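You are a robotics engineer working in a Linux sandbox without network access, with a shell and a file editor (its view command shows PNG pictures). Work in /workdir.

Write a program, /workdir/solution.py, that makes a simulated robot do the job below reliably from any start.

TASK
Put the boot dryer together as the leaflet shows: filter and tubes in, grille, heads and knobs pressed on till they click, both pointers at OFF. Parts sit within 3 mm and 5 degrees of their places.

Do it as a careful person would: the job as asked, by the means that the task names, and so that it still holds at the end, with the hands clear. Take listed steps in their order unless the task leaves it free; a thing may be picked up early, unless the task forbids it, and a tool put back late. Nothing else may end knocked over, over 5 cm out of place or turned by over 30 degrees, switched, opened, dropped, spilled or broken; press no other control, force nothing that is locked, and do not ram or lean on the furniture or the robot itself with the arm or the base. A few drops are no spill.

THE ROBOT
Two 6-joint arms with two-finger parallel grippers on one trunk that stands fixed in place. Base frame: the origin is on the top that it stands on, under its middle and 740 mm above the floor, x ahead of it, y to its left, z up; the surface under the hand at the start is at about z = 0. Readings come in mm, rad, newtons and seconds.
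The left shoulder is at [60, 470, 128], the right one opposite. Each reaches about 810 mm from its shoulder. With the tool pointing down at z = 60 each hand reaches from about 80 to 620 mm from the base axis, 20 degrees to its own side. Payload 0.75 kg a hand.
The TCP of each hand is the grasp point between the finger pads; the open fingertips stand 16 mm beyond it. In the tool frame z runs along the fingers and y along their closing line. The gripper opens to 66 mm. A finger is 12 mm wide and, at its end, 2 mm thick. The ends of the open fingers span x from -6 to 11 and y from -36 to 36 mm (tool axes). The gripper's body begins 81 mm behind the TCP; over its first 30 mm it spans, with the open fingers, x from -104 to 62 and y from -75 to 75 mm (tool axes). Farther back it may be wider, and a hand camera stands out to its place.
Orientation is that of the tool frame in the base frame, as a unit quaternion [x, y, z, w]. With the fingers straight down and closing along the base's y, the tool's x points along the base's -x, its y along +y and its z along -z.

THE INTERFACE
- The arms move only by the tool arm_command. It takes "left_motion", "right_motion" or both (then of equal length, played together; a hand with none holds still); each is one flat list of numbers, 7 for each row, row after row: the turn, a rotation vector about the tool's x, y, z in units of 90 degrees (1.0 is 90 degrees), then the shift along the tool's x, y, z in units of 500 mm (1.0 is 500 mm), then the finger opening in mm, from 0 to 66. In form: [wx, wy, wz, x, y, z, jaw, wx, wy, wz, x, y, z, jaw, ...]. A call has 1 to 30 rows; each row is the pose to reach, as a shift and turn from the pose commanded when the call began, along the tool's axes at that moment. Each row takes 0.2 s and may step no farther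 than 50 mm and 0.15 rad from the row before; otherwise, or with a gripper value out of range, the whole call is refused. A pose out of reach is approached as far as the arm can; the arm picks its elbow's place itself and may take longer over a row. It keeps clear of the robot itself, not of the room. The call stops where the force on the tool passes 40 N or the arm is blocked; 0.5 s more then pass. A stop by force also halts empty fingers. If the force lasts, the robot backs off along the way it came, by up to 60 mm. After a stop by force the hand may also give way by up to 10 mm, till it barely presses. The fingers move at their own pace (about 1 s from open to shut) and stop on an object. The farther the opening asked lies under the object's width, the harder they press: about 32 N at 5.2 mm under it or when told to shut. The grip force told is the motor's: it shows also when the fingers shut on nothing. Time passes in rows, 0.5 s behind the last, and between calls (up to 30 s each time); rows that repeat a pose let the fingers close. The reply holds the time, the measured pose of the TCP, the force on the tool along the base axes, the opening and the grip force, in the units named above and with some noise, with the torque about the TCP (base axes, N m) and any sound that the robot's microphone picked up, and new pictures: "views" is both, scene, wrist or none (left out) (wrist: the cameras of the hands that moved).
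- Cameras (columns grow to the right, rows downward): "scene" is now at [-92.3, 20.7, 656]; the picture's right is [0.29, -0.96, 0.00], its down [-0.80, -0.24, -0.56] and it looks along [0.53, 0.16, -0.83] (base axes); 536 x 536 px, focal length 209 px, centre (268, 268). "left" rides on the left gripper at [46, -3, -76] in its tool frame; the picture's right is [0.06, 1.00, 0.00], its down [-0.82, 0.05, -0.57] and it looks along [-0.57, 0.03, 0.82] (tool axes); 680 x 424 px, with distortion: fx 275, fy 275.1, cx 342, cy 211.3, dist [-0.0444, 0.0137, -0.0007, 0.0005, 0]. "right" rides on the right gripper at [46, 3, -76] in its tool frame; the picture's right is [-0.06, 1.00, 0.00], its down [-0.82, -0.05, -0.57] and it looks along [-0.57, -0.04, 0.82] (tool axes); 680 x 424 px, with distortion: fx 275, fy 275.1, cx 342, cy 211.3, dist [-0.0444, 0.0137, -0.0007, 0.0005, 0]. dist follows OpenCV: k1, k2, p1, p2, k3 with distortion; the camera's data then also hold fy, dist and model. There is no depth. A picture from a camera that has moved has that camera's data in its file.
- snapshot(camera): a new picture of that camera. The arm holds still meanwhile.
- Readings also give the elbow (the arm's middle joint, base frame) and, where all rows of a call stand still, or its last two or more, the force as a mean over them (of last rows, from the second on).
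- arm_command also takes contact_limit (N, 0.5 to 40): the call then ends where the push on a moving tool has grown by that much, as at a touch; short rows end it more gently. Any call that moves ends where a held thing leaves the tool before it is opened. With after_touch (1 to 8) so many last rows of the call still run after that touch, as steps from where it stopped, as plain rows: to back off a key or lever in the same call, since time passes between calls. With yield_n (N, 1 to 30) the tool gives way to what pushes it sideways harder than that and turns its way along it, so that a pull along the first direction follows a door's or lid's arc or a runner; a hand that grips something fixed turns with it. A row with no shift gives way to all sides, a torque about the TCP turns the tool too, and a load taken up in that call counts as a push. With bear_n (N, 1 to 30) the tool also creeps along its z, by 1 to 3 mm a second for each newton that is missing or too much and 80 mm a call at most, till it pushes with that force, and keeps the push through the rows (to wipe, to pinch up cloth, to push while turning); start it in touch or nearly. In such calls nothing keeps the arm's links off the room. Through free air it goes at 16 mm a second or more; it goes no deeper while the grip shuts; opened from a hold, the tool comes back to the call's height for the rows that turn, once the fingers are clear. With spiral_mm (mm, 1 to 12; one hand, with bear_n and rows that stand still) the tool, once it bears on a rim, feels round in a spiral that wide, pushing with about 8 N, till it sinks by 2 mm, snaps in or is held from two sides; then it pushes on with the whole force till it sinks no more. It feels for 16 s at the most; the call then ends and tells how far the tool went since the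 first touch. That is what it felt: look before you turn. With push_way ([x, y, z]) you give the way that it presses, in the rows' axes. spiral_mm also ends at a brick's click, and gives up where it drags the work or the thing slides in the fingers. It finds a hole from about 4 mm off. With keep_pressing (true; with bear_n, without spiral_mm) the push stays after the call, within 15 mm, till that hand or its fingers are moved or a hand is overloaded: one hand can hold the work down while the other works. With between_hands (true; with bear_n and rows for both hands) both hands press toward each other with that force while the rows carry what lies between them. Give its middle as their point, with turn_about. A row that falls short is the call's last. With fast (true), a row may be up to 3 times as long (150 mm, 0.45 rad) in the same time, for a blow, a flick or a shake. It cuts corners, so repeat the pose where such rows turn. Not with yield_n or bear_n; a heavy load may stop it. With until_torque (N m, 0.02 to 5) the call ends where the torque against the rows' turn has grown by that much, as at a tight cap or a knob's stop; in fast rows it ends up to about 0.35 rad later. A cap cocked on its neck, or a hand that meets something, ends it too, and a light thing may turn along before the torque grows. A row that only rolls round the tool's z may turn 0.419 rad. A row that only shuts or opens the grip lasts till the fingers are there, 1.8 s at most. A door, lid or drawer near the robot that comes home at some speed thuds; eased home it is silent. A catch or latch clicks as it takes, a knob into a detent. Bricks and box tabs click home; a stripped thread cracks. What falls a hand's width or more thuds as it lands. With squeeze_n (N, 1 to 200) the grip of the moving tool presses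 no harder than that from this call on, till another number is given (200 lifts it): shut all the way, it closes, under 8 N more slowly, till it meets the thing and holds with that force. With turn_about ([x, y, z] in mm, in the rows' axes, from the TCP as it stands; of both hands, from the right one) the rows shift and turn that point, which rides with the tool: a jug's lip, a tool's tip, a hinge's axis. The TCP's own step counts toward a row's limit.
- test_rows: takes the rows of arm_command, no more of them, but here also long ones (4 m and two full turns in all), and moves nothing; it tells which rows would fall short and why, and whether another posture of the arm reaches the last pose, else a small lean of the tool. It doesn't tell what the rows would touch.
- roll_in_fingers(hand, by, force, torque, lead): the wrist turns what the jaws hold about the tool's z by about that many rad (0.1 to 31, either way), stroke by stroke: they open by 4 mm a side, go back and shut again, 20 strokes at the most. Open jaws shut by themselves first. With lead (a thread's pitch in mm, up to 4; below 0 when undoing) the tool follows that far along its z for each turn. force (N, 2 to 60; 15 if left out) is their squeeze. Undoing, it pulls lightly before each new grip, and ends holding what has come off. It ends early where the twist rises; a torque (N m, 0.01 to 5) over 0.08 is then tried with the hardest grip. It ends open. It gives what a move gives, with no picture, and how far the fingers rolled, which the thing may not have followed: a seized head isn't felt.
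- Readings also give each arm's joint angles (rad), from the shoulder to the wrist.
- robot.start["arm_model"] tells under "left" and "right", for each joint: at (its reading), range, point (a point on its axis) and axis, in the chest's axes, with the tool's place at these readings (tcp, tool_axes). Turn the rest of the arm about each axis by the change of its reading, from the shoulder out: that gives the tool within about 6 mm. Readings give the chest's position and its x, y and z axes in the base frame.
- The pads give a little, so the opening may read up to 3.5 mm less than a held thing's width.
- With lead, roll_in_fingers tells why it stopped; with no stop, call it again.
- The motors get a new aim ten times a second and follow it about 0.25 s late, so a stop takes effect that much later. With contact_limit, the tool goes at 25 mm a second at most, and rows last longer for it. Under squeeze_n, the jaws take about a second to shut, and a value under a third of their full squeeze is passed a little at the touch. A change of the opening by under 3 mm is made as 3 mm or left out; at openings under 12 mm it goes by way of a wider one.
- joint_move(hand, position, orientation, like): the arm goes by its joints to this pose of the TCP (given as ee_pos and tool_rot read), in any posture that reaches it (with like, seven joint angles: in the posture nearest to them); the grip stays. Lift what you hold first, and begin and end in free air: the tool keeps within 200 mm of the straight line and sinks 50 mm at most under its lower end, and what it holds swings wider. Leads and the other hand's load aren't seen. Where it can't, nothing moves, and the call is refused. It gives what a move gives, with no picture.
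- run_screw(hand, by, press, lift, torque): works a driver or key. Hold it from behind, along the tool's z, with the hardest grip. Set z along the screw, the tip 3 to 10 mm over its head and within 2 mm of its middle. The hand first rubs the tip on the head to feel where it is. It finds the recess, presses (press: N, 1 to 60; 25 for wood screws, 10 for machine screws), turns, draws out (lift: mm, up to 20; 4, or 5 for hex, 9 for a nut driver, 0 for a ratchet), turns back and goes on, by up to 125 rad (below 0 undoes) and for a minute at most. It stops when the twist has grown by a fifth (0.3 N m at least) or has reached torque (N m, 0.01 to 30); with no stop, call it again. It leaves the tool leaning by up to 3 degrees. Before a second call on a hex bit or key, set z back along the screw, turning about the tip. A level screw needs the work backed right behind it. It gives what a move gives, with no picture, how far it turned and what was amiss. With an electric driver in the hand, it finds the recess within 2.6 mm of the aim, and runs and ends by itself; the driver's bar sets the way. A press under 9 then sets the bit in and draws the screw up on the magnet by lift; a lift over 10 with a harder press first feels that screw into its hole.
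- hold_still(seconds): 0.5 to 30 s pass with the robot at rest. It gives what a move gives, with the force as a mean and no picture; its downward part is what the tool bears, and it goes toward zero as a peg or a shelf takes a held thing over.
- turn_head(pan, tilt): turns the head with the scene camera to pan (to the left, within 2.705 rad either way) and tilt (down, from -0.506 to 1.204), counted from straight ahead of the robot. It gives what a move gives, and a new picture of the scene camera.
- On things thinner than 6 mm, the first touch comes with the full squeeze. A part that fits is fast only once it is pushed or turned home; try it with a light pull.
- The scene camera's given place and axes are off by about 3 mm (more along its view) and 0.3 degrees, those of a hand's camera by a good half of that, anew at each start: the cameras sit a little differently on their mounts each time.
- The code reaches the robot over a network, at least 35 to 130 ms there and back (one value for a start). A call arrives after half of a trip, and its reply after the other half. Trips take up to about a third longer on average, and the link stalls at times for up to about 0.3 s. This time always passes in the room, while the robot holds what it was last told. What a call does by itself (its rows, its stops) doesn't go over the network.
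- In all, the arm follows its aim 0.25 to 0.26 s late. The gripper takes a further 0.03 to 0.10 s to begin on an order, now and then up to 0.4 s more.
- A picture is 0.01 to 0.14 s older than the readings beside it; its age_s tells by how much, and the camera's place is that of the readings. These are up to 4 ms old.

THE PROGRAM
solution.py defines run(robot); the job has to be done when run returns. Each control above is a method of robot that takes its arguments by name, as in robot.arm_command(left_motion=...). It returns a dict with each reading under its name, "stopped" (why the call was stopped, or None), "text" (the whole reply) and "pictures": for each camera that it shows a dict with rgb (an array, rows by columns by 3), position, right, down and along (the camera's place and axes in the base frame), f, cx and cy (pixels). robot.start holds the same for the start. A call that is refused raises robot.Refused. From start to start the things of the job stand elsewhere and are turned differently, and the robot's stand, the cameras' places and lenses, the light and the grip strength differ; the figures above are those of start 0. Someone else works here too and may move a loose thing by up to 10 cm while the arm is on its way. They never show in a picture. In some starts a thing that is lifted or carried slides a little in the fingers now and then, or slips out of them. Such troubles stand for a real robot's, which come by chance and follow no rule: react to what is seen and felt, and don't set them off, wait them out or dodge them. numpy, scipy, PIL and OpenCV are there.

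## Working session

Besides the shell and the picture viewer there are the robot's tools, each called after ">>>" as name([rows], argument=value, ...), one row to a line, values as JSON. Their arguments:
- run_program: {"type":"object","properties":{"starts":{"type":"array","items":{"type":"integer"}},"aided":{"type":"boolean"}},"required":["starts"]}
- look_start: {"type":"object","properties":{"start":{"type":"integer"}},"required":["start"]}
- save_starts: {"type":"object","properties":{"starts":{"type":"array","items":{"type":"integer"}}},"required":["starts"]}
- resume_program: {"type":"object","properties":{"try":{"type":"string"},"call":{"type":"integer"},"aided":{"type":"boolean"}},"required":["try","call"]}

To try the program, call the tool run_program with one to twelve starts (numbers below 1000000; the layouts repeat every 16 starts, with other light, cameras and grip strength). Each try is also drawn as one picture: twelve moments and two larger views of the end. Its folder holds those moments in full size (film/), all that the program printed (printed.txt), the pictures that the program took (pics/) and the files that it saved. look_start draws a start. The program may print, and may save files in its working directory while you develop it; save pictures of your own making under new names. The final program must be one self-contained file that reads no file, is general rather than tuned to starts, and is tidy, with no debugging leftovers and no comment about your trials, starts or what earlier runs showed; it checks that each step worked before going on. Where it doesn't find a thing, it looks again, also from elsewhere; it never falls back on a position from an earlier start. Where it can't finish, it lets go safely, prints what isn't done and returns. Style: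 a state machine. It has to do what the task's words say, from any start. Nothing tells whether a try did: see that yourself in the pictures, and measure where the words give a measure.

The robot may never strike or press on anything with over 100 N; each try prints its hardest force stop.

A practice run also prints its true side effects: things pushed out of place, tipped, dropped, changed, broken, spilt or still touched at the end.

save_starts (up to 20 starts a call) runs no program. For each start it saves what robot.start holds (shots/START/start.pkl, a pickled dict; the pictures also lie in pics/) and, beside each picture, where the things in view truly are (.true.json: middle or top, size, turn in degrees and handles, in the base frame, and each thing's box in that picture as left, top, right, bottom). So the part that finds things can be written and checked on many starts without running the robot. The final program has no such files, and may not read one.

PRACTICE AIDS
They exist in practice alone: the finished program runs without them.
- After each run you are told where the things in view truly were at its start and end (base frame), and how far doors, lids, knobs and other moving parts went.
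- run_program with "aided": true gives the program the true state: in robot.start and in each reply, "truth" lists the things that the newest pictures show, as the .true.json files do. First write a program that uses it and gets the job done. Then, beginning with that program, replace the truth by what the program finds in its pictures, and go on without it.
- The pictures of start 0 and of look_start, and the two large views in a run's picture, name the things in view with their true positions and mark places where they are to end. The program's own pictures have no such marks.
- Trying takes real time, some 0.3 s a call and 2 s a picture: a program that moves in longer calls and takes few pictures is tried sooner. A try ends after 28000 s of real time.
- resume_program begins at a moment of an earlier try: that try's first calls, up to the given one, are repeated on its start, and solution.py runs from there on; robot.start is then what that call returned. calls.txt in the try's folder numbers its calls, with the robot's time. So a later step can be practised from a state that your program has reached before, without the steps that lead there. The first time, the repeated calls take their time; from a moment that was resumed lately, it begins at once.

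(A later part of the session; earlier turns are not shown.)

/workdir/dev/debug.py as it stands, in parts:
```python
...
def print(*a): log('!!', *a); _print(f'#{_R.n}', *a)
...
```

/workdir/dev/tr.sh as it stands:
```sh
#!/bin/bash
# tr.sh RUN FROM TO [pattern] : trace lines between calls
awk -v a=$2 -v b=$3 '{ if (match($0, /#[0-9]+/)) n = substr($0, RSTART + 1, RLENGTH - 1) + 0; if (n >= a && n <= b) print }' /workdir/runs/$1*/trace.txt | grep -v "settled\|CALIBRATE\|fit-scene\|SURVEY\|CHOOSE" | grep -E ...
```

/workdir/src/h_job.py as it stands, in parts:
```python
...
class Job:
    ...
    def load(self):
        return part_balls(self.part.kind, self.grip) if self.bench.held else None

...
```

>>> run_program(starts=[64,65,66,67,68,69,70,71,73,74,75,76], aided=false)

```text
start 64: the program ran to its end; ended at 974 s after 657 calls; force stops 0; side effects: none; picture: runs/030_start64/film.png
truly, at the start (base frame, mm): dryer base middle [438.0, 13.0, 44.0], turned -92.0 degrees; air filter middle [209.0, 228.0, 11.0], turned 125.0 degrees; boot tube middle [352.0, 393.0, 83.0], turned 51.0 degrees; boot tube middle [412.0, 269.0, 83.0], turned 98.0 degrees; glove tube middle [326.0, 319.0, 55.0], turned -92.0 degrees; glove tube middle [293.0, 238.0, 55.0], turned -90.0 degrees; filter grille middle [257.0, -7.0, 14.0], turned -120.0 degrees; heat knob middle [304.0, -85.0, 11.0], turned 12.0 degrees; timer knob middle [272.0, -186.0, 11.0], turned -135.0 degrees; boot head middle [211.0, 138.0, 25.0], turned -123.0 degrees; boot head middle [271.0, 396.0, 25.0], turned 120.0 degrees; glove head middle [86.0, -184.0, 23.0], turned 52.0 degrees; glove head middle [125.0, -52.0, 23.0], turned 101.0 degrees; leaflet middle [655.0, 50.0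, 133.0], turned -92.0 degrees
truly, at the end (base frame, mm): dryer base middle [438.0, 13.0, 44.0], turned -92.0 degrees; boot tube middle [485.0, 71.0, 149.0], turned 14.0 degrees; boot tube middle [480.0, -49.0, 149.0], turned -165.0 degrees; glove tube middle [438.0, -111.0, 121.0], turned 157.0 degrees; glove tube middle [448.0, 136.0, 121.0], turned -77.0 degrees; filter grille middle [402.0, 14.0, 80.0], turned -140.0 degrees; heat knob middle [395.0, 83.0, 77.0], turned -94.0 degrees; timer knob middle [389.0, -53.0, 77.0], turned -92.0 degrees; boot head middle [485.0, 71.0, 240.0], turned 146.0 degrees; boot head middle [480.0, -49.0, 240.0], turned 61.0 degrees; glove head middle [437.0, -111.0, 183.0], turned -33.0 degrees; glove head middle [448.0, 136.0, 183.0], turned 143.0 degrees
#657 The boot dryer is put together.
calls 657 cpu 75

start 65: the program ran to its end; ended at 882 s after 603 calls; force stops 0; side effects: none; picture: runs/030_start65/film.png
truly, at the start (base frame, mm): dryer base middle [260.0, 55.0, 44.0], turned -135.0 degrees; air filter middle [266.0, 369.0, 11.0], turned -117.0 degrees; boot tube middle [366.0, 536.0, 83.0], turned 61.0 degrees; boot tube middle [461.0, 244.0, 83.0], turned 43.0 degrees; glove tube middle [417.0, 341.0, 55.0], turned 66.0 degrees; glove tube middle [365.0, 308.0, 55.0], turned -159.0 degrees; filter grille middle [114.0, 152.0, 14.0], turned -44.0 degrees; heat knob middle [-31.0, 212.0, 11.0], turned -61.0 degrees; timer knob middle [-78.0, 147.0, 11.0], turned -2.0 degrees; boot head middle [185.0, 308.0, 25.0], turned -52.0 degrees; boot head middle [246.0, 496.0, 25.0], turned -4.0 degrees; glove head middle [-59.0, -147.0, 23.0], turned 107.0 degrees; glove head middle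 [51.0, 252.0, 23.0], turned 26.0 degrees; leaflet middle [531.0, -461.0, 133.0], turned 45.0 degrees
truly, at the end (base frame, mm): dryer base middle [260.0, 55.0, 44.0], turned -135.0 degrees; air filter middle [235.0, 81.0, 77.0], turned 125.0 degrees; boot tube middle [335.0, 66.0, 149.0], turned 1.0 degrees; boot tube middle [250.0, -19.0, 149.0], turned 2.0 degrees; glove tube middle [352.0, 139.0, 121.0], turned 28.0 degrees; glove tube middle [176.0, -36.0, 121.0], turned 126.0 degrees; filter grille middle [235.0, 81.0, 80.0], turned -23.0 degrees; heat knob middle [276.0, 136.0, 77.0], turned -137.0 degrees; timer knob middle [180.0, 40.0, 77.0], turned -136.0 degrees; boot head middle [335.0, 66.0, 240.0], turned -174.0 degrees; boot head middle [250.0, -19.0, 240.0], turned 159.0 degrees; glove head middle [176.0, -36.0, 183.0], turned 31.0 degrees; glove head middle [352.0, 139.0, 183.0], turned 179.0 degrees; leaflet middle [531.0, -461.0, 133.0], turned 45.0 degrees
#379 survey: no free way for the left arm
#603 The boot dryer is put together.
calls 603 cpu 68

start 66: the program ran to its end; ended at 924 s after 620 calls; force stops 0; side effects: none; picture: runs/030_start66/film.png
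truly, at the start (base frame, mm): dryer base middle [441.0, 57.0, 44.0], turned -86.0 degrees; air filter middle [182.0, 279.0, 11.0], turned 13.0 degrees; boot tube middle [374.0, 430.0, 83.0], turned -67.0 degrees; boot tube middle [498.0, 292.0, 83.0], turned -99.0 degrees; glove tube middle [363.0, 337.0, 55.0], turned -31.0 degrees; glove tube middle [412.0, 275.0, 55.0], turned -64.0 degrees; filter grille middle [123.0, 61.0, 14.0], turned 107.0 degrees; heat knob middle [287.0, -127.0, 11.0], turned 146.0 degrees; timer knob middle [143.0, -41.0, 11.0], turned 176.0 degrees; boot head middle [287.0, 102.0, 25.0], turned -26.0 degrees; boot head middle [249.0, 402.0, 25.0], turned 57.0 degrees; glove head middle [261.0, -199.0, 23.0], turned 70.0 degrees; glove head middle [246.0, 25.0, 23.0], turned 88.0 degrees; leaflet middle [670.0, 43.0, 133.0], turned -89.0 degrees
truly, at the end (base frame, mm): dryer base middle [441.0, 57.0, 44.0], turned -86.0 degrees; boot tube middle [490.0, 1.0, 149.0], turned 18.0 degrees; boot tube middle [482.0, 120.0, 149.0], turned -117.0 degrees; glove tube middle [454.0, -66.0, 121.0], turned -151.0 degrees; glove tube middle [437.0, 181.0, 121.0], turned -72.0 degrees; filter grille middle [405.0, 55.0, 80.0], turned 141.0 degrees; heat knob middle [390.0, 122.0, 77.0], turned -86.0 degrees; timer knob middle [400.0, -14.0, 77.0], turned -87.0 degrees; boot head middle [490.0, 1.0, 240.0], turned -16.0 degrees; boot head middle [482.0, 120.0, 240.0], turned 139.0 degrees; glove head middle [454.0, -66.0, 183.0], turned -172.0 degrees; glove head middle [437.0, 181.0, 183.0], turned 133.0 degrees
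#620 The boot dryer is put together.
calls 620 cpu 66

start 67: the program ran to its end; ended at 892 s after 592 calls; force stops 0; side effects: none; picture: runs/030_start67/film.png
truly, at the start (base frame, mm): dryer base middle [409.0, 42.0, 44.0], turned -90.0 degrees; air filter middle [273.0, 184.0, 11.0], turned 108.0 degrees; boot tube middle [197.0, 471.0, 83.0], turned -168.0 degrees; boot tube middle [403.0, 245.0, 83.0], turned -102.0 degrees; glove tube middle [293.0, 434.0, 55.0], turned 82.0 degrees; glove tube middle [366.0, 322.0, 55.0], turned -41.0 degrees; filter grille middle [257.0, 58.0, 14.0], turned 30.0 degrees; heat knob middle [254.0, -43.0, 11.0], turned -75.0 degrees; timer knob middle [202.0, -159.0, 11.0], turned -122.0 degrees; boot head middle [155.0, 211.0, 25.0], turned -72.0 degrees; boot head middle [254.0, 303.0, 25.0], turned -47.0 degrees; glove head middle [172.0, -240.0, 23.0], turned -52.0 degrees; glove head middle [160.0, 13.0, 23.0], turned -77.0 degrees; leaflet middle [641.0, 123.0, 133.0], turned -96.0 degrees
truly, at the end (base frame, mm): dryer base middle [409.0, 42.0, 44.0], turned -90.0 degrees; boot tube middle [454.0, -17.0, 149.0], turned 71.0 degrees; boot tube middle [454.0, 103.0, 149.0], turned -104.0 degrees; glove tube middle [415.0, -82.0, 121.0], turned -63.0 degrees; glove tube middle [413.0, 166.0, 121.0], turned -95.0 degrees; filter grille middle [373.0, 42.0, 80.0], turned 25.0 degrees; heat knob middle [362.0, 110.0, 77.0], turned -89.0 degrees; timer knob middle [363.0, -26.0, 77.0], turned -88.0 degrees; boot head middle [454.0, 103.0, 240.0], turned -163.0 degrees; boot head middle [454.0, -17.0, 240.0], turned -98.0 degrees; glove head middle [414.0, -82.0, 183.0], turned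 52.0 degrees; glove head middle [413.0, 166.0, 183.0], turned -49.0 degrees
#66 approach: the filter grille isn't where it was
#592 The boot dryer is put together.
calls 592 cpu 65

start 68: the program ran to its end; ended at 861 s after 615 calls; force stops 0; side effects: none; picture: runs/030_start68/film.png
truly, at the start (base frame, mm): dryer base middle [432.0, 11.0, 44.0], turned -84.0 degrees; air filter middle [133.0, 246.0, 11.0], turned 25.0 degrees; boot tube middle [294.0, 461.0, 83.0], turned 109.0 degrees; boot tube middle [522.0, 313.0, 83.0], turned 80.0 degrees; glove tube middle [364.0, 336.0, 55.0], turned 16.0 degrees; glove tube middle [287.0, 258.0, 55.0], turned -5.0 degrees; filter grille middle [180.0, 57.0, 14.0], turned -147.0 degrees; heat knob middle [230.0, -156.0, 11.0], turned -29.0 degrees; timer knob middle [230.0, -260.0, 11.0], turned 176.0 degrees; boot head middle [279.0, 168.0, 25.0], turned -91.0 degrees; boot head middle [217.0, 318.0, 25.0], turned 156.0 degrees; glove head middle [49.0, -157.0, 23.0], turned -119.0 degrees; glove head middle [227.0, -31.0, 23.0], turned 169.0 degrees; leaflet middle [658.0, -47.0, 133.0], turned -89.0 degrees
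truly, at the end (base frame, mm): dryer base middle [432.0, 11.0, 44.0], turned -84.0 degrees; boot tube middle [483.0, -44.0, 149.0], turned -14.0 degrees; boot tube middle [471.0, 75.0, 149.0], turned 52.0 degrees; glove tube middle [449.0, -112.0, 121.0], turned 97.0 degrees; glove tube middle [425.0, 134.0, 121.0], turned 7.0 degrees; filter grille middle [396.0, 7.0, 80.0], turned -158.0 degrees; heat knob middle [379.0, 74.0, 77.0], turned -85.0 degrees; timer knob middle [393.0, -62.0, 77.0], turned -84.0 degrees; boot head middle [483.0, -44.0, 240.0], turned -93.0 degrees; boot head middle [471.0, 75.0, 240.0], turned 48.0 degrees; glove head middle [449.0, -112.0, 183.0], turned 73.0 degrees; glove head middle [425.0, 134.0, 183.0], turned -168.0 degrees
#615 The boot dryer is put together.
calls 615 cpu 61

start 69: the program ran to its end; ended at 682 s after 422 calls; force stops 0; side effects: none; picture: runs/030_start69/film.png
truly, at the start (base frame, mm): dryer base middle [407.0, 2.0, 44.0], turned 92.0 degrees; air filter middle [194.0, 235.0, 11.0], turned -54.0 degrees; boot tube middle [217.0, 364.0, 83.0], turned 97.0 degrees; boot tube middle [406.0, 273.0, 83.0], turned 121.0 degrees; glove tube middle [259.0, 282.0, 55.0], turned 87.0 degrees; glove tube middle [223.0, 150.0, 55.0], turned 145.0 degrees; filter grille middle [241.0, 43.0, 14.0], turned 14.0 degrees; heat knob middle [167.0, -105.0, 11.0], turned -76.0 degrees; timer knob middle [234.0, -127.0, 11.0], turned -162.0 degrees; boot head middle [144.0, -26.0, 25.0], turned -56.0 degrees; boot head middle [101.0, 256.0, 25.0], turned -42.0 degrees; glove head middle [116.0, -216.0, 23.0], turned 177.0 degrees; glove head middle [235.0, -66.0, 23.0], turned 10.0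 degrees; leaflet middle [622.0, -57.0, 133.0], turned -88.0 degrees
truly, at the end (base frame, mm): dryer base middle [414.0, 12.0, 44.0], turned 87.0 degrees; boot tube middle [217.0, 364.0, 83.0], turned 97.0 degrees; boot tube middle [406.0, 273.0, 83.0], turned 121.0 degrees; glove tube middle [209.0, -493.0, 16.0], turned 42.0 degrees; glove tube middle [416.0, 137.0, 121.0], turned -157.0 degrees; filter grille middle [450.0, 10.0, 80.0], turned -7.0 degrees; heat knob middle [456.0, -58.0, 77.0], turned 85.0 degrees; timer knob middle [464.0, 78.0, 77.0], turned 88.0 degrees; boot head middle [144.0, -26.0, 25.0], turned -56.0 degrees; boot head middle [101.0, 256.0, 25.0], turned -42.0 degrees; glove head middle [116.0, -216.0, 23.0], turned 177.0 degrees; glove head middle [235.0, -66.0, 23.0], turned 10.0 degrees
#327 verify: the glove tube doesn't sit in its place
#367 take: the right arm is held up
#376 take: the right arm is held up
#385 take: the right arm is held up
#394 take: the right arm is held up
#403 take: the right arm is held up
#412 take: the right arm is held up
#421 take: the right arm is held up
#422 Not done: glove tube, boot tube, boot tube, glove head, glove head, boot head, boot head
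calls 422 cpu 62

start 70: the program ran to its end; ended at 966 s after 633 calls; force stops 0; side effects: none; picture: runs/030_start70/film.png
truly, at the start (base frame, mm): dryer base middle [431.0, 46.0, 44.0], turned -90.0 degrees; air filter middle [236.0, 188.0, 11.0], turned -54.0 degrees; boot tube middle [315.0, 479.0, 83.0], turned -80.0 degrees; boot tube middle [380.0, 303.0, 83.0], turned -79.0 degrees; glove tube middle [268.0, 329.0, 55.0], turned 137.0 degrees; glove tube middle [166.0, 188.0, 55.0], turned 46.0 degrees; filter grille middle [254.0, 37.0, 14.0], turned -111.0 degrees; heat knob middle [121.0, 26.0, 11.0], turned 163.0 degrees; timer knob middle [163.0, -108.0, 11.0], turned 40.0 degrees; boot head middle [129.0, 108.0, 25.0], turned -120.0 degrees; boot head middle [157.0, 315.0, 25.0], turned -49.0 degrees; glove head middle [262.0, -178.0, 23.0], turned -118.0 degrees; glove head middle [276.0, -93.0, 23.0], turned -62.0 degrees; leaflet middle [641.0, 70.0, 133.0], turned -89.0 degrees
truly, at the end (base frame, mm): dryer base middle [431.0, 46.0, 44.0], turned -90.0 degrees; boot tube middle [476.0, 106.0, 149.0], turned -122.0 degrees; boot tube middle [475.0, -14.0, 149.0], turned 20.0 degrees; glove tube middle [435.0, -78.0, 121.0], turned 23.0 degrees; glove tube middle [436.0, 170.0, 121.0], turned 82.0 degrees; filter grille middle [395.0, 46.0, 80.0], turned -106.0 degrees; heat knob middle [385.0, 114.0, 77.0], turned -90.0 degrees; timer knob middle [384.0, -22.0, 77.0], turned -91.0 degrees; boot head middle [476.0, 106.0, 240.0], turned 40.0 degrees; boot head middle [475.0, -14.0, 240.0], turned 78.0 degrees; glove head middle [435.0, -78.0, 183.0], turned -173.0 degrees; glove head middle [436.0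, 170.0, 183.0], turned -55.0 degrees
#633 The boot dryer is put together.
calls 633 cpu 72

start 71: the program ran to its end; ended at 908 s after 610 calls; force stops 0; side effects: none; picture: runs/030_start71/film.png
truly, at the start (base frame, mm): dryer base middle [253.0, 66.0, 44.0], turned -128.0 degrees; air filter middle [294.0, 334.0, 11.0], turned 39.0 degrees; boot tube middle [543.0, 462.0, 83.0], turned 177.0 degrees; boot tube middle [422.0, 223.0, 83.0], turned -154.0 degrees; glove tube middle [357.0, 264.0, 55.0], turned 74.0 degrees; glove tube middle [363.0, 371.0, 55.0], turned 85.0 degrees; filter grille middle [130.0, 242.0, 14.0], turned -138.0 degrees; heat knob middle [32.0, 93.0, 11.0], turned -176.0 degrees; timer knob middle [-25.0, 202.0, 11.0], turned 143.0 degrees; boot head middle [189.0, 297.0, 25.0], turned -124.0 degrees; boot head middle [350.0, 492.0, 25.0], turned -144.0 degrees; glove head middle [-95.0, 146.0, 23.0], turned -128.0 degrees; glove head middle [52.0, 182.0, 23.0], turned -133.0 degrees; leaflet middle [531.0, -461.0, 133.0], turned 45.0 degrees
truly, at the end (base frame, mm): dryer base middle [253.0, 66.0, 44.0], turned -128.0 degrees; air filter middle [224.0, 89.0, 77.0], turned -29.0 degrees; boot tube middle [252.0, -8.0, 149.0], turned 106.0 degrees; boot tube middle [325.0, 87.0, 149.0], turned 147.0 degrees; glove tube middle [181.0, -35.0, 121.0], turned 23.0 degrees; glove tube middle [332.0, 162.0, 121.0], turned 43.0 degrees; filter grille middle [224.0, 88.0, 80.0], turned 154.0 degrees; heat knob middle [258.0, 148.0, 77.0], turned -127.0 degrees; timer knob middle [175.0, 41.0, 77.0], turned -128.0 degrees; boot head middle [252.0, -9.0, 240.0], turned -14.0 degrees; boot head middle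 [325.0, 86.0, 240.0], turned 112.0 degrees; glove head middle [333.0, 162.0, 184.0], turned -55.0 degrees; glove head middle [181.0, -35.0, 183.0], turned -164.0 degrees; leaflet middle [531.0, -461.0, 133.0], turned 45.0 degrees
#485 approach: the boot head isn't where it was
#610 The boot dryer is put together.
calls 610 cpu 68

start 73: the program ran to its end; ended at 818 s after 591 calls; force stops 0; side effects: none; picture: runs/030_start73/film.png
truly, at the start (base frame, mm): dryer base middle [427.0, 27.0, 44.0], turned -98.0 degrees; air filter middle [194.0, 76.0, 11.0], turned 176.0 degrees; boot tube middle [364.0, 387.0, 83.0], turned -152.0 degrees; boot tube middle [416.0, 240.0, 83.0], turned -72.0 degrees; glove tube middle [253.0, 294.0, 55.0], turned -70.0 degrees; glove tube middle [348.0, 282.0, 55.0], turned -71.0 degrees; filter grille middle [155.0, -18.0, 14.0], turned -79.0 degrees; heat knob middle [265.0, -21.0, 11.0], turned 128.0 degrees; timer knob middle [205.0, -139.0, 11.0], turned 139.0 degrees; boot head middle [142.0, 148.0, 25.0], turned -170.0 degrees; boot head middle [168.0, 289.0, 25.0], turned 115.0 degrees; glove head middle [70.0, -222.0, 23.0], turned -59.0 degrees; glove head middle [273.0, 70.0, 23.0], turned -12.0 degrees; leaflet middle [662.0, 65.0, 133.0], turned -92.0 degrees
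truly, at the end (base frame, mm): dryer base middle [427.0, 27.0, 44.0], turned -98.0 degrees; boot tube middle [463.0, -38.0, 149.0], turned -72.0 degrees; boot tube middle [481.0, 80.0, 149.0], turned -72.0 degrees; glove tube middle [450.0, 149.0, 121.0], turned -72.0 degrees; glove tube middle [414.0, -96.0, 121.0], turned -163.0 degrees; filter grille middle [391.0, 32.0, 80.0], turned -42.0 degrees; heat knob middle [391.0, 101.0, 77.0], turned -99.0 degrees; timer knob middle [371.0, -33.0, 77.0], turned -98.0 degrees; boot head middle [463.0, -38.0, 240.0], turned 124.0 degrees; boot head middle [481.0, 80.0, 240.0], turned 28.0 degrees; glove head middle [414.0, -96.0, 183.0], turned -151.0 degrees; glove head middle [451.0, 149.0, 183.0], turned 9.0 degrees
#591 The boot dryer is put together.
calls 591 cpu 55

start 74: the program ran to its end; ended at 1227 s after 795 calls; force stops 0; side effects: none; picture: runs/030_start74/film.png
truly, at the start (base frame, mm): dryer base middle [361.0, 88.0, 44.0], turned -91.0 degrees; air filter middle [44.0, 193.0, 11.0], turned 8.0 degrees; boot tube middle [287.0, 490.0, 83.0], turned 126.0 degrees; boot tube middle [431.0, 310.0, 83.0], turned 124.0 degrees; glove tube middle [333.0, 415.0, 55.0], turned -91.0 degrees; glove tube middle [206.0, 264.0, 55.0], turned -89.0 degrees; filter grille middle [195.0, 85.0, 14.0], turned -93.0 degrees; heat knob middle [185.0, -43.0, 11.0], turned -52.0 degrees; timer knob middle [277.0, -158.0, 11.0], turned -28.0 degrees; boot head middle [107.0, 108.0, 25.0], turned -142.0 degrees; boot head middle [214.0, 357.0, 25.0], turned 176.0 degrees; glove head middle [245.0, -269.0, 23.0], turned -48.0 degrees; glove head middle [117.0, -21.0, 23.0], turned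 -156.0 degrees; leaflet middle [587.0, 140.0, 133.0], turned -92.0 degrees
truly, at the end (base frame, mm): dryer base middle [361.0, 88.0, 44.0], turned -91.0 degrees; boot tube middle [405.0, 27.0, 149.0], turned 92.0 degrees; boot tube middle [408.0, 147.0, 149.0], turned 104.0 degrees; glove tube middle [364.0, -36.0, 121.0], turned 135.0 degrees; glove tube middle [369.0, 212.0, 121.0], turned -78.0 degrees; filter grille middle [325.0, 89.0, 80.0], turned -89.0 degrees; heat knob middle [317.0, 157.0, 77.0], turned -91.0 degrees; timer knob middle [314.0, 21.0, 77.0], turned -91.0 degrees; boot head middle [408.0, 147.0, 240.0], turned -101.0 degrees; boot head middle [406.0, 27.0, 240.0], turned -109.0 degrees; glove head middle [369.0, 212.0, 184.0], turned -174.0 degrees; glove head middle [364.0, -36.0, 183.0], turned 173.0 degrees
#795 The boot dryer is put together.
calls 795 cpu 81

start 75: the program ran to its end; ended at 845 s after 605 calls; force stops 0; side effects: none; picture: runs/030_start75/film.png
truly, at the start (base frame, mm): dryer base middle [435.0, 41.0, 44.0], turned -100.0 degrees; air filter middle [257.0, 196.0, 11.0], turned -16.0 degrees; boot tube middle [486.0, 402.0, 83.0], turned -114.0 degrees; boot tube middle [397.0, 272.0, 83.0], turned -14.0 degrees; glove tube middle [332.0, 343.0, 55.0], turned -9.0 degrees; glove tube middle [268.0, 310.0, 55.0], turned -44.0 degrees; filter grille middle [264.0, 108.0, 14.0], turned -76.0 degrees; heat knob middle [272.0, -133.0, 11.0], turned -27.0 degrees; timer knob middle [171.0, -140.0, 11.0], turned 95.0 degrees; boot head middle [164.0, 160.0, 25.0], turned -172.0 degrees; boot head middle [88.0, 272.0, 25.0], turned -77.0 degrees; glove head middle [127.0, -63.0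, 23.0], turned -115.0 degrees; glove head middle [197.0, -31.0, 23.0], turned -84.0 degrees; leaflet middle [669.0, 61.0, 133.0], turned -89.0 degrees
truly, at the end (base frame, mm): dryer base middle [435.0, 41.0, 44.0], turned -100.0 degrees; air filter middle [400.0, 47.0, 77.0], turned -42.0 degrees; boot tube middle [490.0, 93.0, 149.0], turned -139.0 degrees; boot tube middle [469.0, -25.0, 149.0], turned 73.0 degrees; glove tube middle [418.0, -82.0, 121.0], turned 49.0 degrees; glove tube middle [461.0, 162.0, 121.0], turned -58.0 degrees; filter grille middle [399.0, 47.0, 80.0], turned -65.0 degrees; heat knob middle [401.0, 116.0, 77.0], turned -102.0 degrees; timer knob middle [378.0, -18.0, 77.0], turned -100.0 degrees; boot head middle [490.0, 93.0, 240.0], turned 101.0 degrees; boot head middle [469.0, -25.0, 240.0], turned -117.0 degrees; glove head middle [418.0, -83.0, 183.0], turned -179.0 degrees; glove head middle [461.0, 162.0, 183.0], turned -28.0 degrees
#605 The boot dryer is put together.
calls 605 cpu 59

start 76: the program ran to its end; ended at 918 s after 632 calls; force stops 0; side effects: none; picture: runs/030_start76/film.png
truly, at the start (base frame, mm): dryer base middle [403.0, 96.0, 44.0], turned -95.0 degrees; air filter middle [240.0, 314.0, 11.0], turned -125.0 degrees; boot tube middle [353.0, 488.0, 83.0], turned 89.0 degrees; boot tube middle [363.0, 372.0, 83.0], turned 179.0 degrees; glove tube middle [249.0, 434.0, 55.0], turned 59.0 degrees; glove tube middle [395.0, 303.0, 55.0], turned -60.0 degrees; filter grille middle [221.0, 23.0, 14.0], turned -174.0 degrees; heat knob middle [254.0, -57.0, 11.0], turned -79.0 degrees; timer knob middle [201.0, -166.0, 11.0], turned -8.0 degrees; boot head middle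 [159.0, 192.0, 25.0], turned -106.0 degrees; boot head middle [165.0, 367.0, 25.0], turned 157.0 degrees; glove head middle [291.0, -165.0, 23.0], turned -143.0 degrees; glove head middle [118.0, -1.0, 23.0], turned 138.0 degrees
truly, at the end (base frame, mm): dryer base middle [403.0, 96.0, 44.0], turned -95.0 degrees; boot tube middle [443.0, 33.0, 149.0], turned 52.0 degrees; boot tube middle [453.0, 152.0, 149.0], turned 144.0 degrees; glove tube middle [418.0, 219.0, 121.0], turned -103.0 degrees; glove tube middle [398.0, -28.0, 121.0], turned 43.0 degrees; filter grille middle [367.0, 99.0, 80.0], turned -148.0 degrees; heat knob middle [363.0, 168.0, 77.0], turned -94.0 degrees; timer knob middle [351.0, 32.0, 77.0], turned -95.0 degrees; boot head middle [453.0, 152.0, 240.0], turned -32.0 degrees; boot head middle [443.0, 33.0, 241.0], turned -108.0 degrees; glove head middle [398.0, -28.0, 183.0], turned -178.0 degrees; glove head middle [418.0, 219.0, 184.0], turned 129.0 degrees
#549 approach: the boot head isn't where it was
#632 The boot dryer is put together.
calls 632 cpu 73
```

```bash
cd /workdir; W=190 dev/tr.sh 030_start69 290 386
```

```text
 #291 fit glove tube: m=0.77 n=183 s=0.42 d=[-1.9 0.6 0.5] [ 0.9 -0.3 -0. ]
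 #291 fit glove tube: m=0.77 n=183 s=0.42 d=[-1.9 0.6 0.5] [ 0.9 -0.3 -0. ]
 pads in part [ 2.8 1.3 61.7] gap 29.4 glove tube@[258.4 289. 100.1] lean 2 yaw -0.0 
#291 CARRY
 #294 fit glove tube: m=0.70 n=183 s=0.34 d=[-0.1 -0.1 -0. ] [-0.2 0.1 -0. ]
 #294 fit glove tube: m=0.70 n=183 s=0.35 d=[-0.1 -0.1 -0.2] [-0.5 0.3 -0. ]
 pads in part [ 2.8 1.2 61.7] gap 29.4 glove tube@[ 345.7 -113. 169.4] lean 0 yaw -124.3 
 #294 fit dryer base: m=0.96 n=111 s=0.53 d=[-0.8 -0.6 0.2] [-0. 0. 0.1]
#294 ALIGN
 #297 fit glove tube: m=0.74 n=183 s=0.37 d=[-0.1 -0.1 -0.2] [-0.5 0.3 -0. ]
 #297 fit glove tube: m=0.73 n=183 s=0.37 d=[-0.1 -0.1 -0.2] [-0.5 0.3 -0. ]
 pads in part [ 2.5 0.8 61.9] gap 29.4 glove tube@[ 403.6 -120.5 146.9] lean 1 yaw -124.4 
 #297 fit dryer base: m=0.97 n=33 s=0.40 d=[ 0.3 -0.3 0. ] [ 0. -0. -0.]
#299 PRESS
 #300 push 0 h=21.2 off [ 0.5 -0.6] F [ 6.6 -9.6 2.2] gap 29.4
 #301 push 0 h=20.5 off [ 1.1 -1.2] F [ 6.3 -9.1 2.5] gap 29.4
 #302 push 4 h=20.5 off [ 1. -0.7] F [ 4.9 -7.1 3.8] gap 29.4
 #303 push 7 h=19.3 off [0.2 1.3] F [ 3.7 -3.1 4.5] gap 29.4
 #304 push 6 h=14.2 off [-0.3 3.3] F [ 4.5 -7. 2.9] gap 29.4
 #305 push 1 h=12.5 off [0.2 2.4] F [ 2.3 -2.4 2.2] gap 29.4
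 #306 push 0 h=12.5 off [0.2 2.3] F [ 1.6 -1.7 1. ] gap 29.4
 #307 push 4 h=9.3 off [-0. 2.6] F [ 0.6 -1. 0.3] gap 29.4
 #308 push 0 h=9.4 off [-0.1 2.6] F [-0.2 0.5 -0.3] gap 29.4
 #309 push 4 h=7.5 off [0.1 2.5] F [ 2.7 -3.9 0.6] gap 29.4
 #310 push 2 h=7.5 off [0.1 2.5] F [ 2.6 -3.4 -0.4] gap 29.4
 #311 push 5 h=7.3 off [0.1 2.6] F [ 4.9 -7.1 6.9] gap 29.4
 #312 push 9 h=7.2 off [0.2 2.3] F [ 4.1 -6.6 10.1] gap 29.4
 #314 fit glove tube: m=0.68 n=233 s=0.31 d=[2.4 4.5 0.3] [ 4.3 -2.2 0. ]
 #314 fit glove tube: m=0.62 n=235 s=0.31 d=[ 1.6 3. -0. ] [ 3.6 -1.9 0. ]
 #314 fit glove tube: m=0.63 n=230 s=0.31 d=[ 2.4 4.8 12.3] [ 4.6 -2.4 0. ]
 #314 fit glove tube: m=0.42 n=205 s=0.24 d=[-3.9 -6.6 9. ] [ 2.9 -0.8 0.1]
 #314 fit glove tube: m=0.51 n=237 s=0.25 d=[ 2.6 4.4 -12.6] [ 2.9 -1.7 0. ]
 pads in part [ 2.5 1. 61.7] gap 29.4 glove tube@[ 404.4 -116.2 128.1] lean 5 yaw -124.3 
 #314 fit dryer base: m=0.71 n=75 s=0.40 d=[-0.2 -0.3 -0. ] [-0.1 -0.1 0. ]
 #315 push 0 h=0.3 off [0.7 0.6] F [-4.4 8.2 -0.9] gap 29.4
 #316 push 0 h=0.4 off [ 1.7 -1.3] F [-1.4 3.1 7.1] gap 29.4
 #317 push 4 h=0.4 off [ 1.9 -1.6] F [ 0.1 -0.7 11.5] gap 29.4
 #319 fit glove tube: m=0.65 n=240 s=0.35 d=[-0.7 -1.4 0.1] [-1.1 0.5 -0. ]
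 #319 fit glove tube: m=0.66 n=238 s=0.35 d=[-0.7 -1.4 0.1] [-1.1 0.5 -0. ]
 #319 fit glove tube: m=0.40 n=230 s=0.19 d=[ 4.6 4.5 13. ] [ 2. -2.5 0. ]
 #319 fit glove tube: m=0.44 n=193 s=0.15 d=[ 0.5 -1.8 23.5] [-3.7 0.5 -0. ]
 #319 fit glove tube: m=0.38 n=232 s=0.17 d=[ 9.9 11.3 -9.3] [ 5. -4.8 0.1]
 pads in part [ 2.7 1.1 61.7] gap 29.4 glove tube@[ 407.1 -120.3 122.4] lean 1 yaw -124.4 
 #319 fit dryer base: m=0.92 n=66 s=0.48 d=[ 0.3 0.1 -0. ] [ 0. -0.1 -0. ]
#319 STROKE
#323 RELEASE
#326 VERIFY
 #327 fit dryer base: m=0.21 n=87 s=0.07 d=[-0.5 1. -0.2] [ 0.2 0.1 -0.1]
 #327 fit glove tube: m=0.33 n=304 s=0.16 d=[ 0.4 -1.7 0.3] [-1.6 -1.1 -0.1]
 lost glove tube@[ 406. -118.7 121. ] lean 0 yaw -124.1
!! verify: the glove tube doesn't sit in its place
#327 RECOVER
#333 SEARCH
 #337 fit dryer base: m=0.79 n=177 s=0.49 d=[ 0.9 1.3 -1.8] [ 0.2 -0.2 0.2]
 #339 fit dryer base: m=0.82 n=417 s=0.49 d=[ 0.5 0.8 -2.5] [ 0.1 -0.2 0.1]
 #342 fit dryer base: m=0.94 n=362 s=0.63 d=[ 0.6 -0.1 -0.9] [ 0.1 -0. 0.1]
 #344 fit dryer base: m=0.91 n=464 s=0.57 d=[0.2 0.8 0.4] [-0. 0. 0.1]
 #347 fit dryer base: m=0.76 n=136 s=0.41 d=[ 1.8 0.3 -1.2] [ 0.1 -0.2 0.1]
 #352 fit dryer base: none
 #355 fit dryer base: m=0.93 n=233 s=0.60 d=[1.2 1.7 0.1] [ 0.2 -0.1 0.2]
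 #357 fit dryer base: m=0.93 n=450 s=0.55 d=[ 1.9 -0.1 0.6] [ 0. -0.1 0. ]
 #360 fit dryer base: m=0.93 n=317 s=0.62 d=[-1. -2.1 0.3] [-0.2 0.1 -0. ]
 #362 fit dryer base: m=0.89 n=187 s=0.58 d=[0.2 0.4 0.2] [ 0. -0. 0.]
 #363 search ['glove tube'] 1.15
 #363 search ['glove tube'] 0.95 
 glove tube@[ 206.4 -489. 15.5] lean 90 yaw 133.4 r=1.11
#363 APPROACH right glove tube@[ 206.4 -489. 15.5] lean 90 yaw 133.4 tilt 90 aside=False
 #365 fit glove tube: m=0.71 n=359 s=0.40 d=[ 0.3 1.7 -0.5] [ 1.5 -1. 0. ]
#366 TAKE
 #367 t=594.3 arm_command {} | right hand out of reach, approached as far as the arm can: row 1 (row 1: the arm would meet the robot's body; short by 5.0 mm and 0.0 rad)
!! take: the right arm is held up
#367 RECOVER
#372 APPROACH right glove tube@[ 206.6 -489.5 15.6] lean 89 yaw 133.3 tilt 90 aside=False
 #374 fit glove tube: m=0.73 n=315 s=0.40 d=[0.4 0.3 0.3] [-0. -0.6 0. ]
#375 TAKE
 #376 t=606.8 arm_command {} | right hand out of reach, approached as far as the arm can: row 2 (row 2: the arm would meet the robot's body; short by 11.0 mm and 0.017 rad)
!! take: the right arm is held up
#376 RECOVER
#381 APPROACH right glove tube@[ 206.4 -489.6 15.6] lean 89 yaw 132.8 tilt 90 aside=False
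 #383 fit glove tube: m=0.69 n=315 s=0.39 d=[-0. 0.1 0.3] [ 0. -0.4 0. ]
#384 TAKE
 #385 t=619.6 arm_command {} | right hand out of reach, approached as far as the arm can: row 2 (row 2: the arm would meet the robot's body; short by 11.0 mm and 0.017 rad)
!! take: the right arm is held up
#385 RECOVER
```

View /workdir/runs/030_start69/film.png

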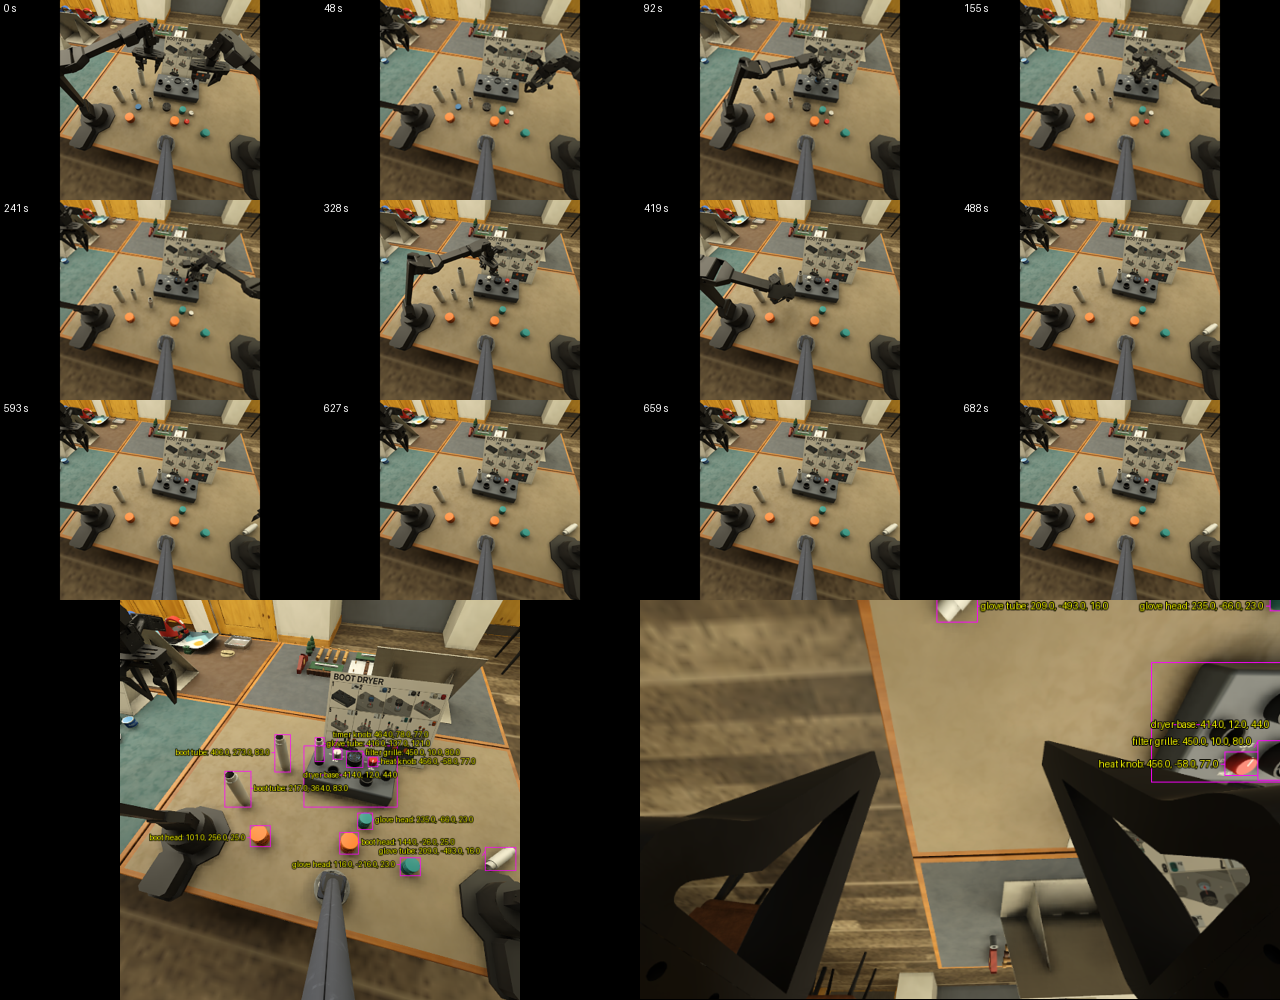

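```bash
cd /workdir; cat dev/load.py | head -40; python3 - <<'EOF'
import pickle, numpy as np
np.set_printoptions(precision=1, suppress=True, linewidth=200)
log, fits = pickle.load(open('runs/030_start69/log.pkl','rb'))
for n in range(312, 330):
    name, kw, r = log[n]
    m = kw.get('left_motion') or kw.get('right_motion')
    side = 'left'
    print(n, name, {k:v for k,v in kw.items() if 'motion' not in k}, len(m)//7 if m else '', 'jaw', m[-1] if m else '', 't', r.get('clock'), r.get(side+'_ee_pos'), r.get(side+'_contact_force'), r.get(side+'_moment'), r.get(side+'_finger_gap'), r.get(side+'_gripper_force'), [l for l in r.get('text','').split('\n') if 'heard' in l], (np.array(m[-4:-1])*500) if m else '')
EOF
ls runs/030_start69/pics | sed -n 1,400p | grep png | tr '\n' ' ' | cut -c1-3000; sed -n 315,330p runs/030_start69/calls.txt
```

```text
import sys, pickle, glob, os, importlib.util, numpy as np, cv2
np.set_printoptions(precision=2, suppress=True, linewidth=200)
def core():
    src = ''.join(open(f).read() for f in sorted(glob.glob('/workdir/src/*.py')))
    open('/tmp/core.py', 'w').write(src)
    spec = importlib.util.spec_from_file_location('core', '/tmp/core.py'); m = importlib.util.module_from_spec(spec); sys.modules['core'] = m; spec.loader.exec_module(m); return m
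class Run:
    def __init__(s, name):
        s.dir = glob.glob(f'/workdir/runs/{name}*')[0] if not os.path.isdir(f'/workdir/runs/{name}') else f'/workdir/runs/{name}'
        s.log, s.fits = pickle.load(open(s.dir + '/log.pkl', 'rb')); s.files = {}
        left = {c: sorted(glob.glob(f'{s.dir}/pics/*_{c}.png'), key=lambda f: int(os.path.basename(f).split('_')[0])) for c in ('left', 'right', 'scene')}
        for n, (name, kw, r) in enumerate(s.log):
            for c in r.get('pictures', {}):
                if left[c]: s.files[n, c] = left[c].pop(0)
    def picture(s, n, c=None):
        P = s.log[n][2]['pictures']; c = c or list(P)[0]
        rgb = cv2.imread(s.files[n, c])[..., ::-1]
        assert int(rgb[::7, ::7].astype(int).sum()) == P[c]['rgb'], (n, c, s.files[n, c])
        return c, {**P[c], 'rgb': rgb}
    def reply(s, n):
        while 'clock' not in s.log[n][2]: n -= 1
        return s.log[n][2]
    def view(s, m, n, pose=None):
        c, p = s.picture(n); v = m.View(p)
        if c != 'scene':
            st = s.log[0][2]; T = m.make_pose(m.Rotation.from_quat(st[c + '_tool_rot']).as_matrix(), st[c + '_ee_pos'])
            v.mount = m.inverse(T) @ m.View(s.picture(0, c)[1]).pose; v.gap = s.reply(n)[c + '_finger_gap']; v.cover_fingers(v.mount, v.gap)
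        if pose is not None: v.pose = pose
        return v
import json
def shot(i):
    st = pickle.load(open(f'/workdir/shots/{i}/start.pkl', 'rb')); T = json.load(open(f'/workdir/shots/{i}/pics/000_scene.true.json'))
    return st, (T if isinstance(T, list) else T.get('things', T))
SHOTS = sorted(int(os.path.basename(d)) for d in glob.glob('/workdir/shots/*'))
312 arm_command {} 3 jaw 0.0 t 455.3 [399.4, -122.2, 140.1] [4.1, -6.6, 10.1] [0.25, 0.07, -0.07] 29.4 32.5 [] [8.  0.  5.6]
313 arm_command {} 4 jaw 0.0 t 456.6 [399.4, -122.2, 140.1] [0.5, -1.8, 0.4] [0.07, 0.02, -0.05] 29.4 33.2 [] [-16.8   3.9 -11.3]
314 snapshot {'camera': 'left'}  jaw  t None None None None None None [] 
315 arm_command {} 4 jaw 0.0 t 459.3 [403.1, -126.3, 132.9] [-4.4, 8.2, -0.9] [-0.09, -0.08, 0.01] 29.4 32.9 [] [ 4.4  1.5 12.4]
316 arm_command {} 3 jaw 0.0 t 460.5 [403.8, -127.7, 133.1] [-1.4, 3.1, 7.1] [0.29, 0.1, -0.01] 29.4 32.7 [] [ 4.3 -0.   5. ]
317 arm_command {} 3 jaw 0.0 t 461.7 [403.9, -127.9, 133.1] [0.1, -0.7, 11.5] [0.26, 0.13, -0.03] 29.4 33.0 [] [5.9 0.  4.3]
318 arm_command {} 4 jaw 0.0 t 463.1 [403.7, -127.3, 134.2] [-4.8, 7.2, -1.7] [-0.15, -0.05, 0.0] 29.4 32.8 [] [-14.1  -0.2 -12.3]
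319 snapshot {'camera': 'left'}  jaw  t None None None None None None [] 
320 arm_command {} 2 jaw 0.0 t 465.5 [403.8, -127.3, 134.3] [2.6, -5.2, 1.8] [0.04, 0.06, 0.01] 29.4 32.5 [] [ 0.7 -1.1 -1.7]
321 arm_command {'squeeze_n': 2} 2 jaw 0.0 t 466.5 [403.7, -127.3, 134.2] [1.2, -2.1, -0.6] [-0.05, 0.05, 0.01] 30.2 3.7 [] [ 0. -0.  0.]
322 arm_command {} 2 jaw 0.0 t 467.9 [402.4, -126.0, 132.6] [5.4, -10.6, 3.4] [0.06, 0.05, -0.04] 30.4 3.0 [] [ 1.3 -2.3 -3.3]
323 arm_command {} 9 jaw 0.0 t 470.3 [402.2, -126.2, 122.3] [-1.1, 0.6, 4.9] [-0.05, -0.01, 0.0] 30.4 3.1 [] [21.4 -1.1 22.8]
324 arm_command {} 4 jaw 0.0 t 471.7 [402.3, -126.5, 124.8] [-5.8, 7.2, -0.2] [-0.06, -0.09, -0.01] 30.2 2.6 [] [-14.1   3.8 -11.6]
325 arm_command {'squeeze_n': 200} 1 jaw 66.0 t 472.9 [402.3, -126.7, 126.5] [-4.0, 7.6, -1.6] [-0.11, -0.04, 0.02] 65.9 0.0 [] [ 0. -0.  0.]
326 arm_command {} 6 jaw 66.0 t 474.6 [386.6, -95.7, 157.4] [3.6, -7.8, -0.4] [-0.02, -0.04, 0.02] 65.9 0.1 [] [ -2.3   2.8 -58.2]
327 snapshot {'camera': 'left'}  jaw  t None None None None None None [] 
328 arm_command {} 3 jaw 66.0 t 476.2 [386.2, -94.7, 154.9] [-0.4, 0.1, -0.7] [-0.1, -0.03, -0.03] 65.9 0.0 [] [ 5.2 -3.5  8.6]
329 arm_command {} 4 jaw 66.0 t 477.6 [370.6, -67.6, 191.2] [3.4, -6.0, 0.8] [-0.11, -0.12, 0.0] 65.9 0.1 [] [ -1.2   2.8 -53.1]
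000_left.png 000_right.png 000_scene.png 006_scene.png 009_left.png 011_left.png 014_left.png 017_scene.png 020_right.png 022_right.png 025_right.png 028_scene.png 033_left.png 034_scene.png 036_left.png 043_left.png 046_left.png 049_left.png 067_left.png 083_left.png 087_scene.png 092_right.png 093_scene.png 095_right.png 102_right.png 104_right.png 107_right.png 128_right.png 131_scene.png 134_right.png 135_scene.png 139_right.png 140_scene.png 142_right.png 150_right.png 154_right.png 157_right.png 179_right.png 181_scene.png 184_left.png 185_scene.png 187_left.png 188_scene.png 190_left.png 199_left.png 202_left.png 205_left.png 232_left.png 236_scene.png 238_left.png 239_scene.png 241_left.png 246_left.png 257_left.png 260_left.png 265_left.png 267_scene.png 269_left.png 270_scene.png 272_left.png 278_left.png 280_left.png 283_left.png 300_left.png 308_left.png 311_scene.png 313_left.png 314_scene.png 316_left.png 322_left.png 325_left.png 328_left.png 346_left.png 351_left.png 360_left.png 366_scene.png 367_scene.png 370_left.png 372_left.png 375_left.png 378_left.png 381_left.png 386_right.png 390_right.png 392_right.png 395_right.png 397_right.png 401_right.png 402_scene.png 408_scene.png 410_right.png 411_scene.png 417_scene.png 419_right.png 420_scene.png 426_scene.png 428_right.png 429_scene.png 435_scene.png 437_right.png 438_scene.png 444_scene.png 446_right.png 447_scene.png 453_scene.png 455_right.png 456_scene.png 
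315 459.3 s arm_command
316 460.5 s arm_command
317 461.7 s arm_command
318 463.1 s arm_command
319 463.1 s snapshot
320 465.5 s arm_command
321 466.5 s arm_command
322 467.9 s arm_command
323 470.3 s arm_command
324 471.7 s arm_command
325 472.9 s arm_command
326 474.6 s arm_command
327 474.7 s snapshot
328 476.2 s arm_command
329 477.6 s arm_command
330 479.0 s arm_command
```

```bash
cd /workdir; python3 dev/mont.py /tmp/a.png 2 1 1 runs/030_start69/pics/346_left.png runs/030_start69/pics/351_left.png runs/030_start69/pics/360_left.png 2>&1 | tail -2; cat dev/mont.py
```

```text
import sys, cv2, numpy as np
# usage: mont.py out cols scale rot files...
out, cols, sc, rot = sys.argv[1], int(sys.argv[2]), float(sys.argv[3]), int(sys.argv[4])
ims = []
for f in sys.argv[5:]:
    crop = None
    if ':' in f:
        f, c = f.split(':'); crop = [int(v) for v in c.split(',')]
    im = cv2.imread(f)
    if crop: im = im[crop[1]:crop[3], crop[0]:crop[2]]
    if rot: im = im[::-1, ::-1]
    im = cv2.resize(im, None, fx=sc, fy=sc, interpolation=cv2.INTER_CUBIC if sc > 1 else cv2.INTER_AREA)
    cv2.putText(im, f.split('/')[-1][:-4], (3, 12), 0, 0.45, (255, 0, 255), 1)
    ims.append(im)
H = max(i.shape[0] for i in ims); W = max(i.shape[1] for i in ims)
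rows = -(-len(ims) // cols); M = np.zeros((rows * H, cols * W, 3), np.uint8)
for k, i in enumerate(ims): M[k // cols * H:k // cols * H + i.shape[0], k % cols * W:k % cols * W + i.shape[1]] = i
cv2.imwrite(out, M)
```

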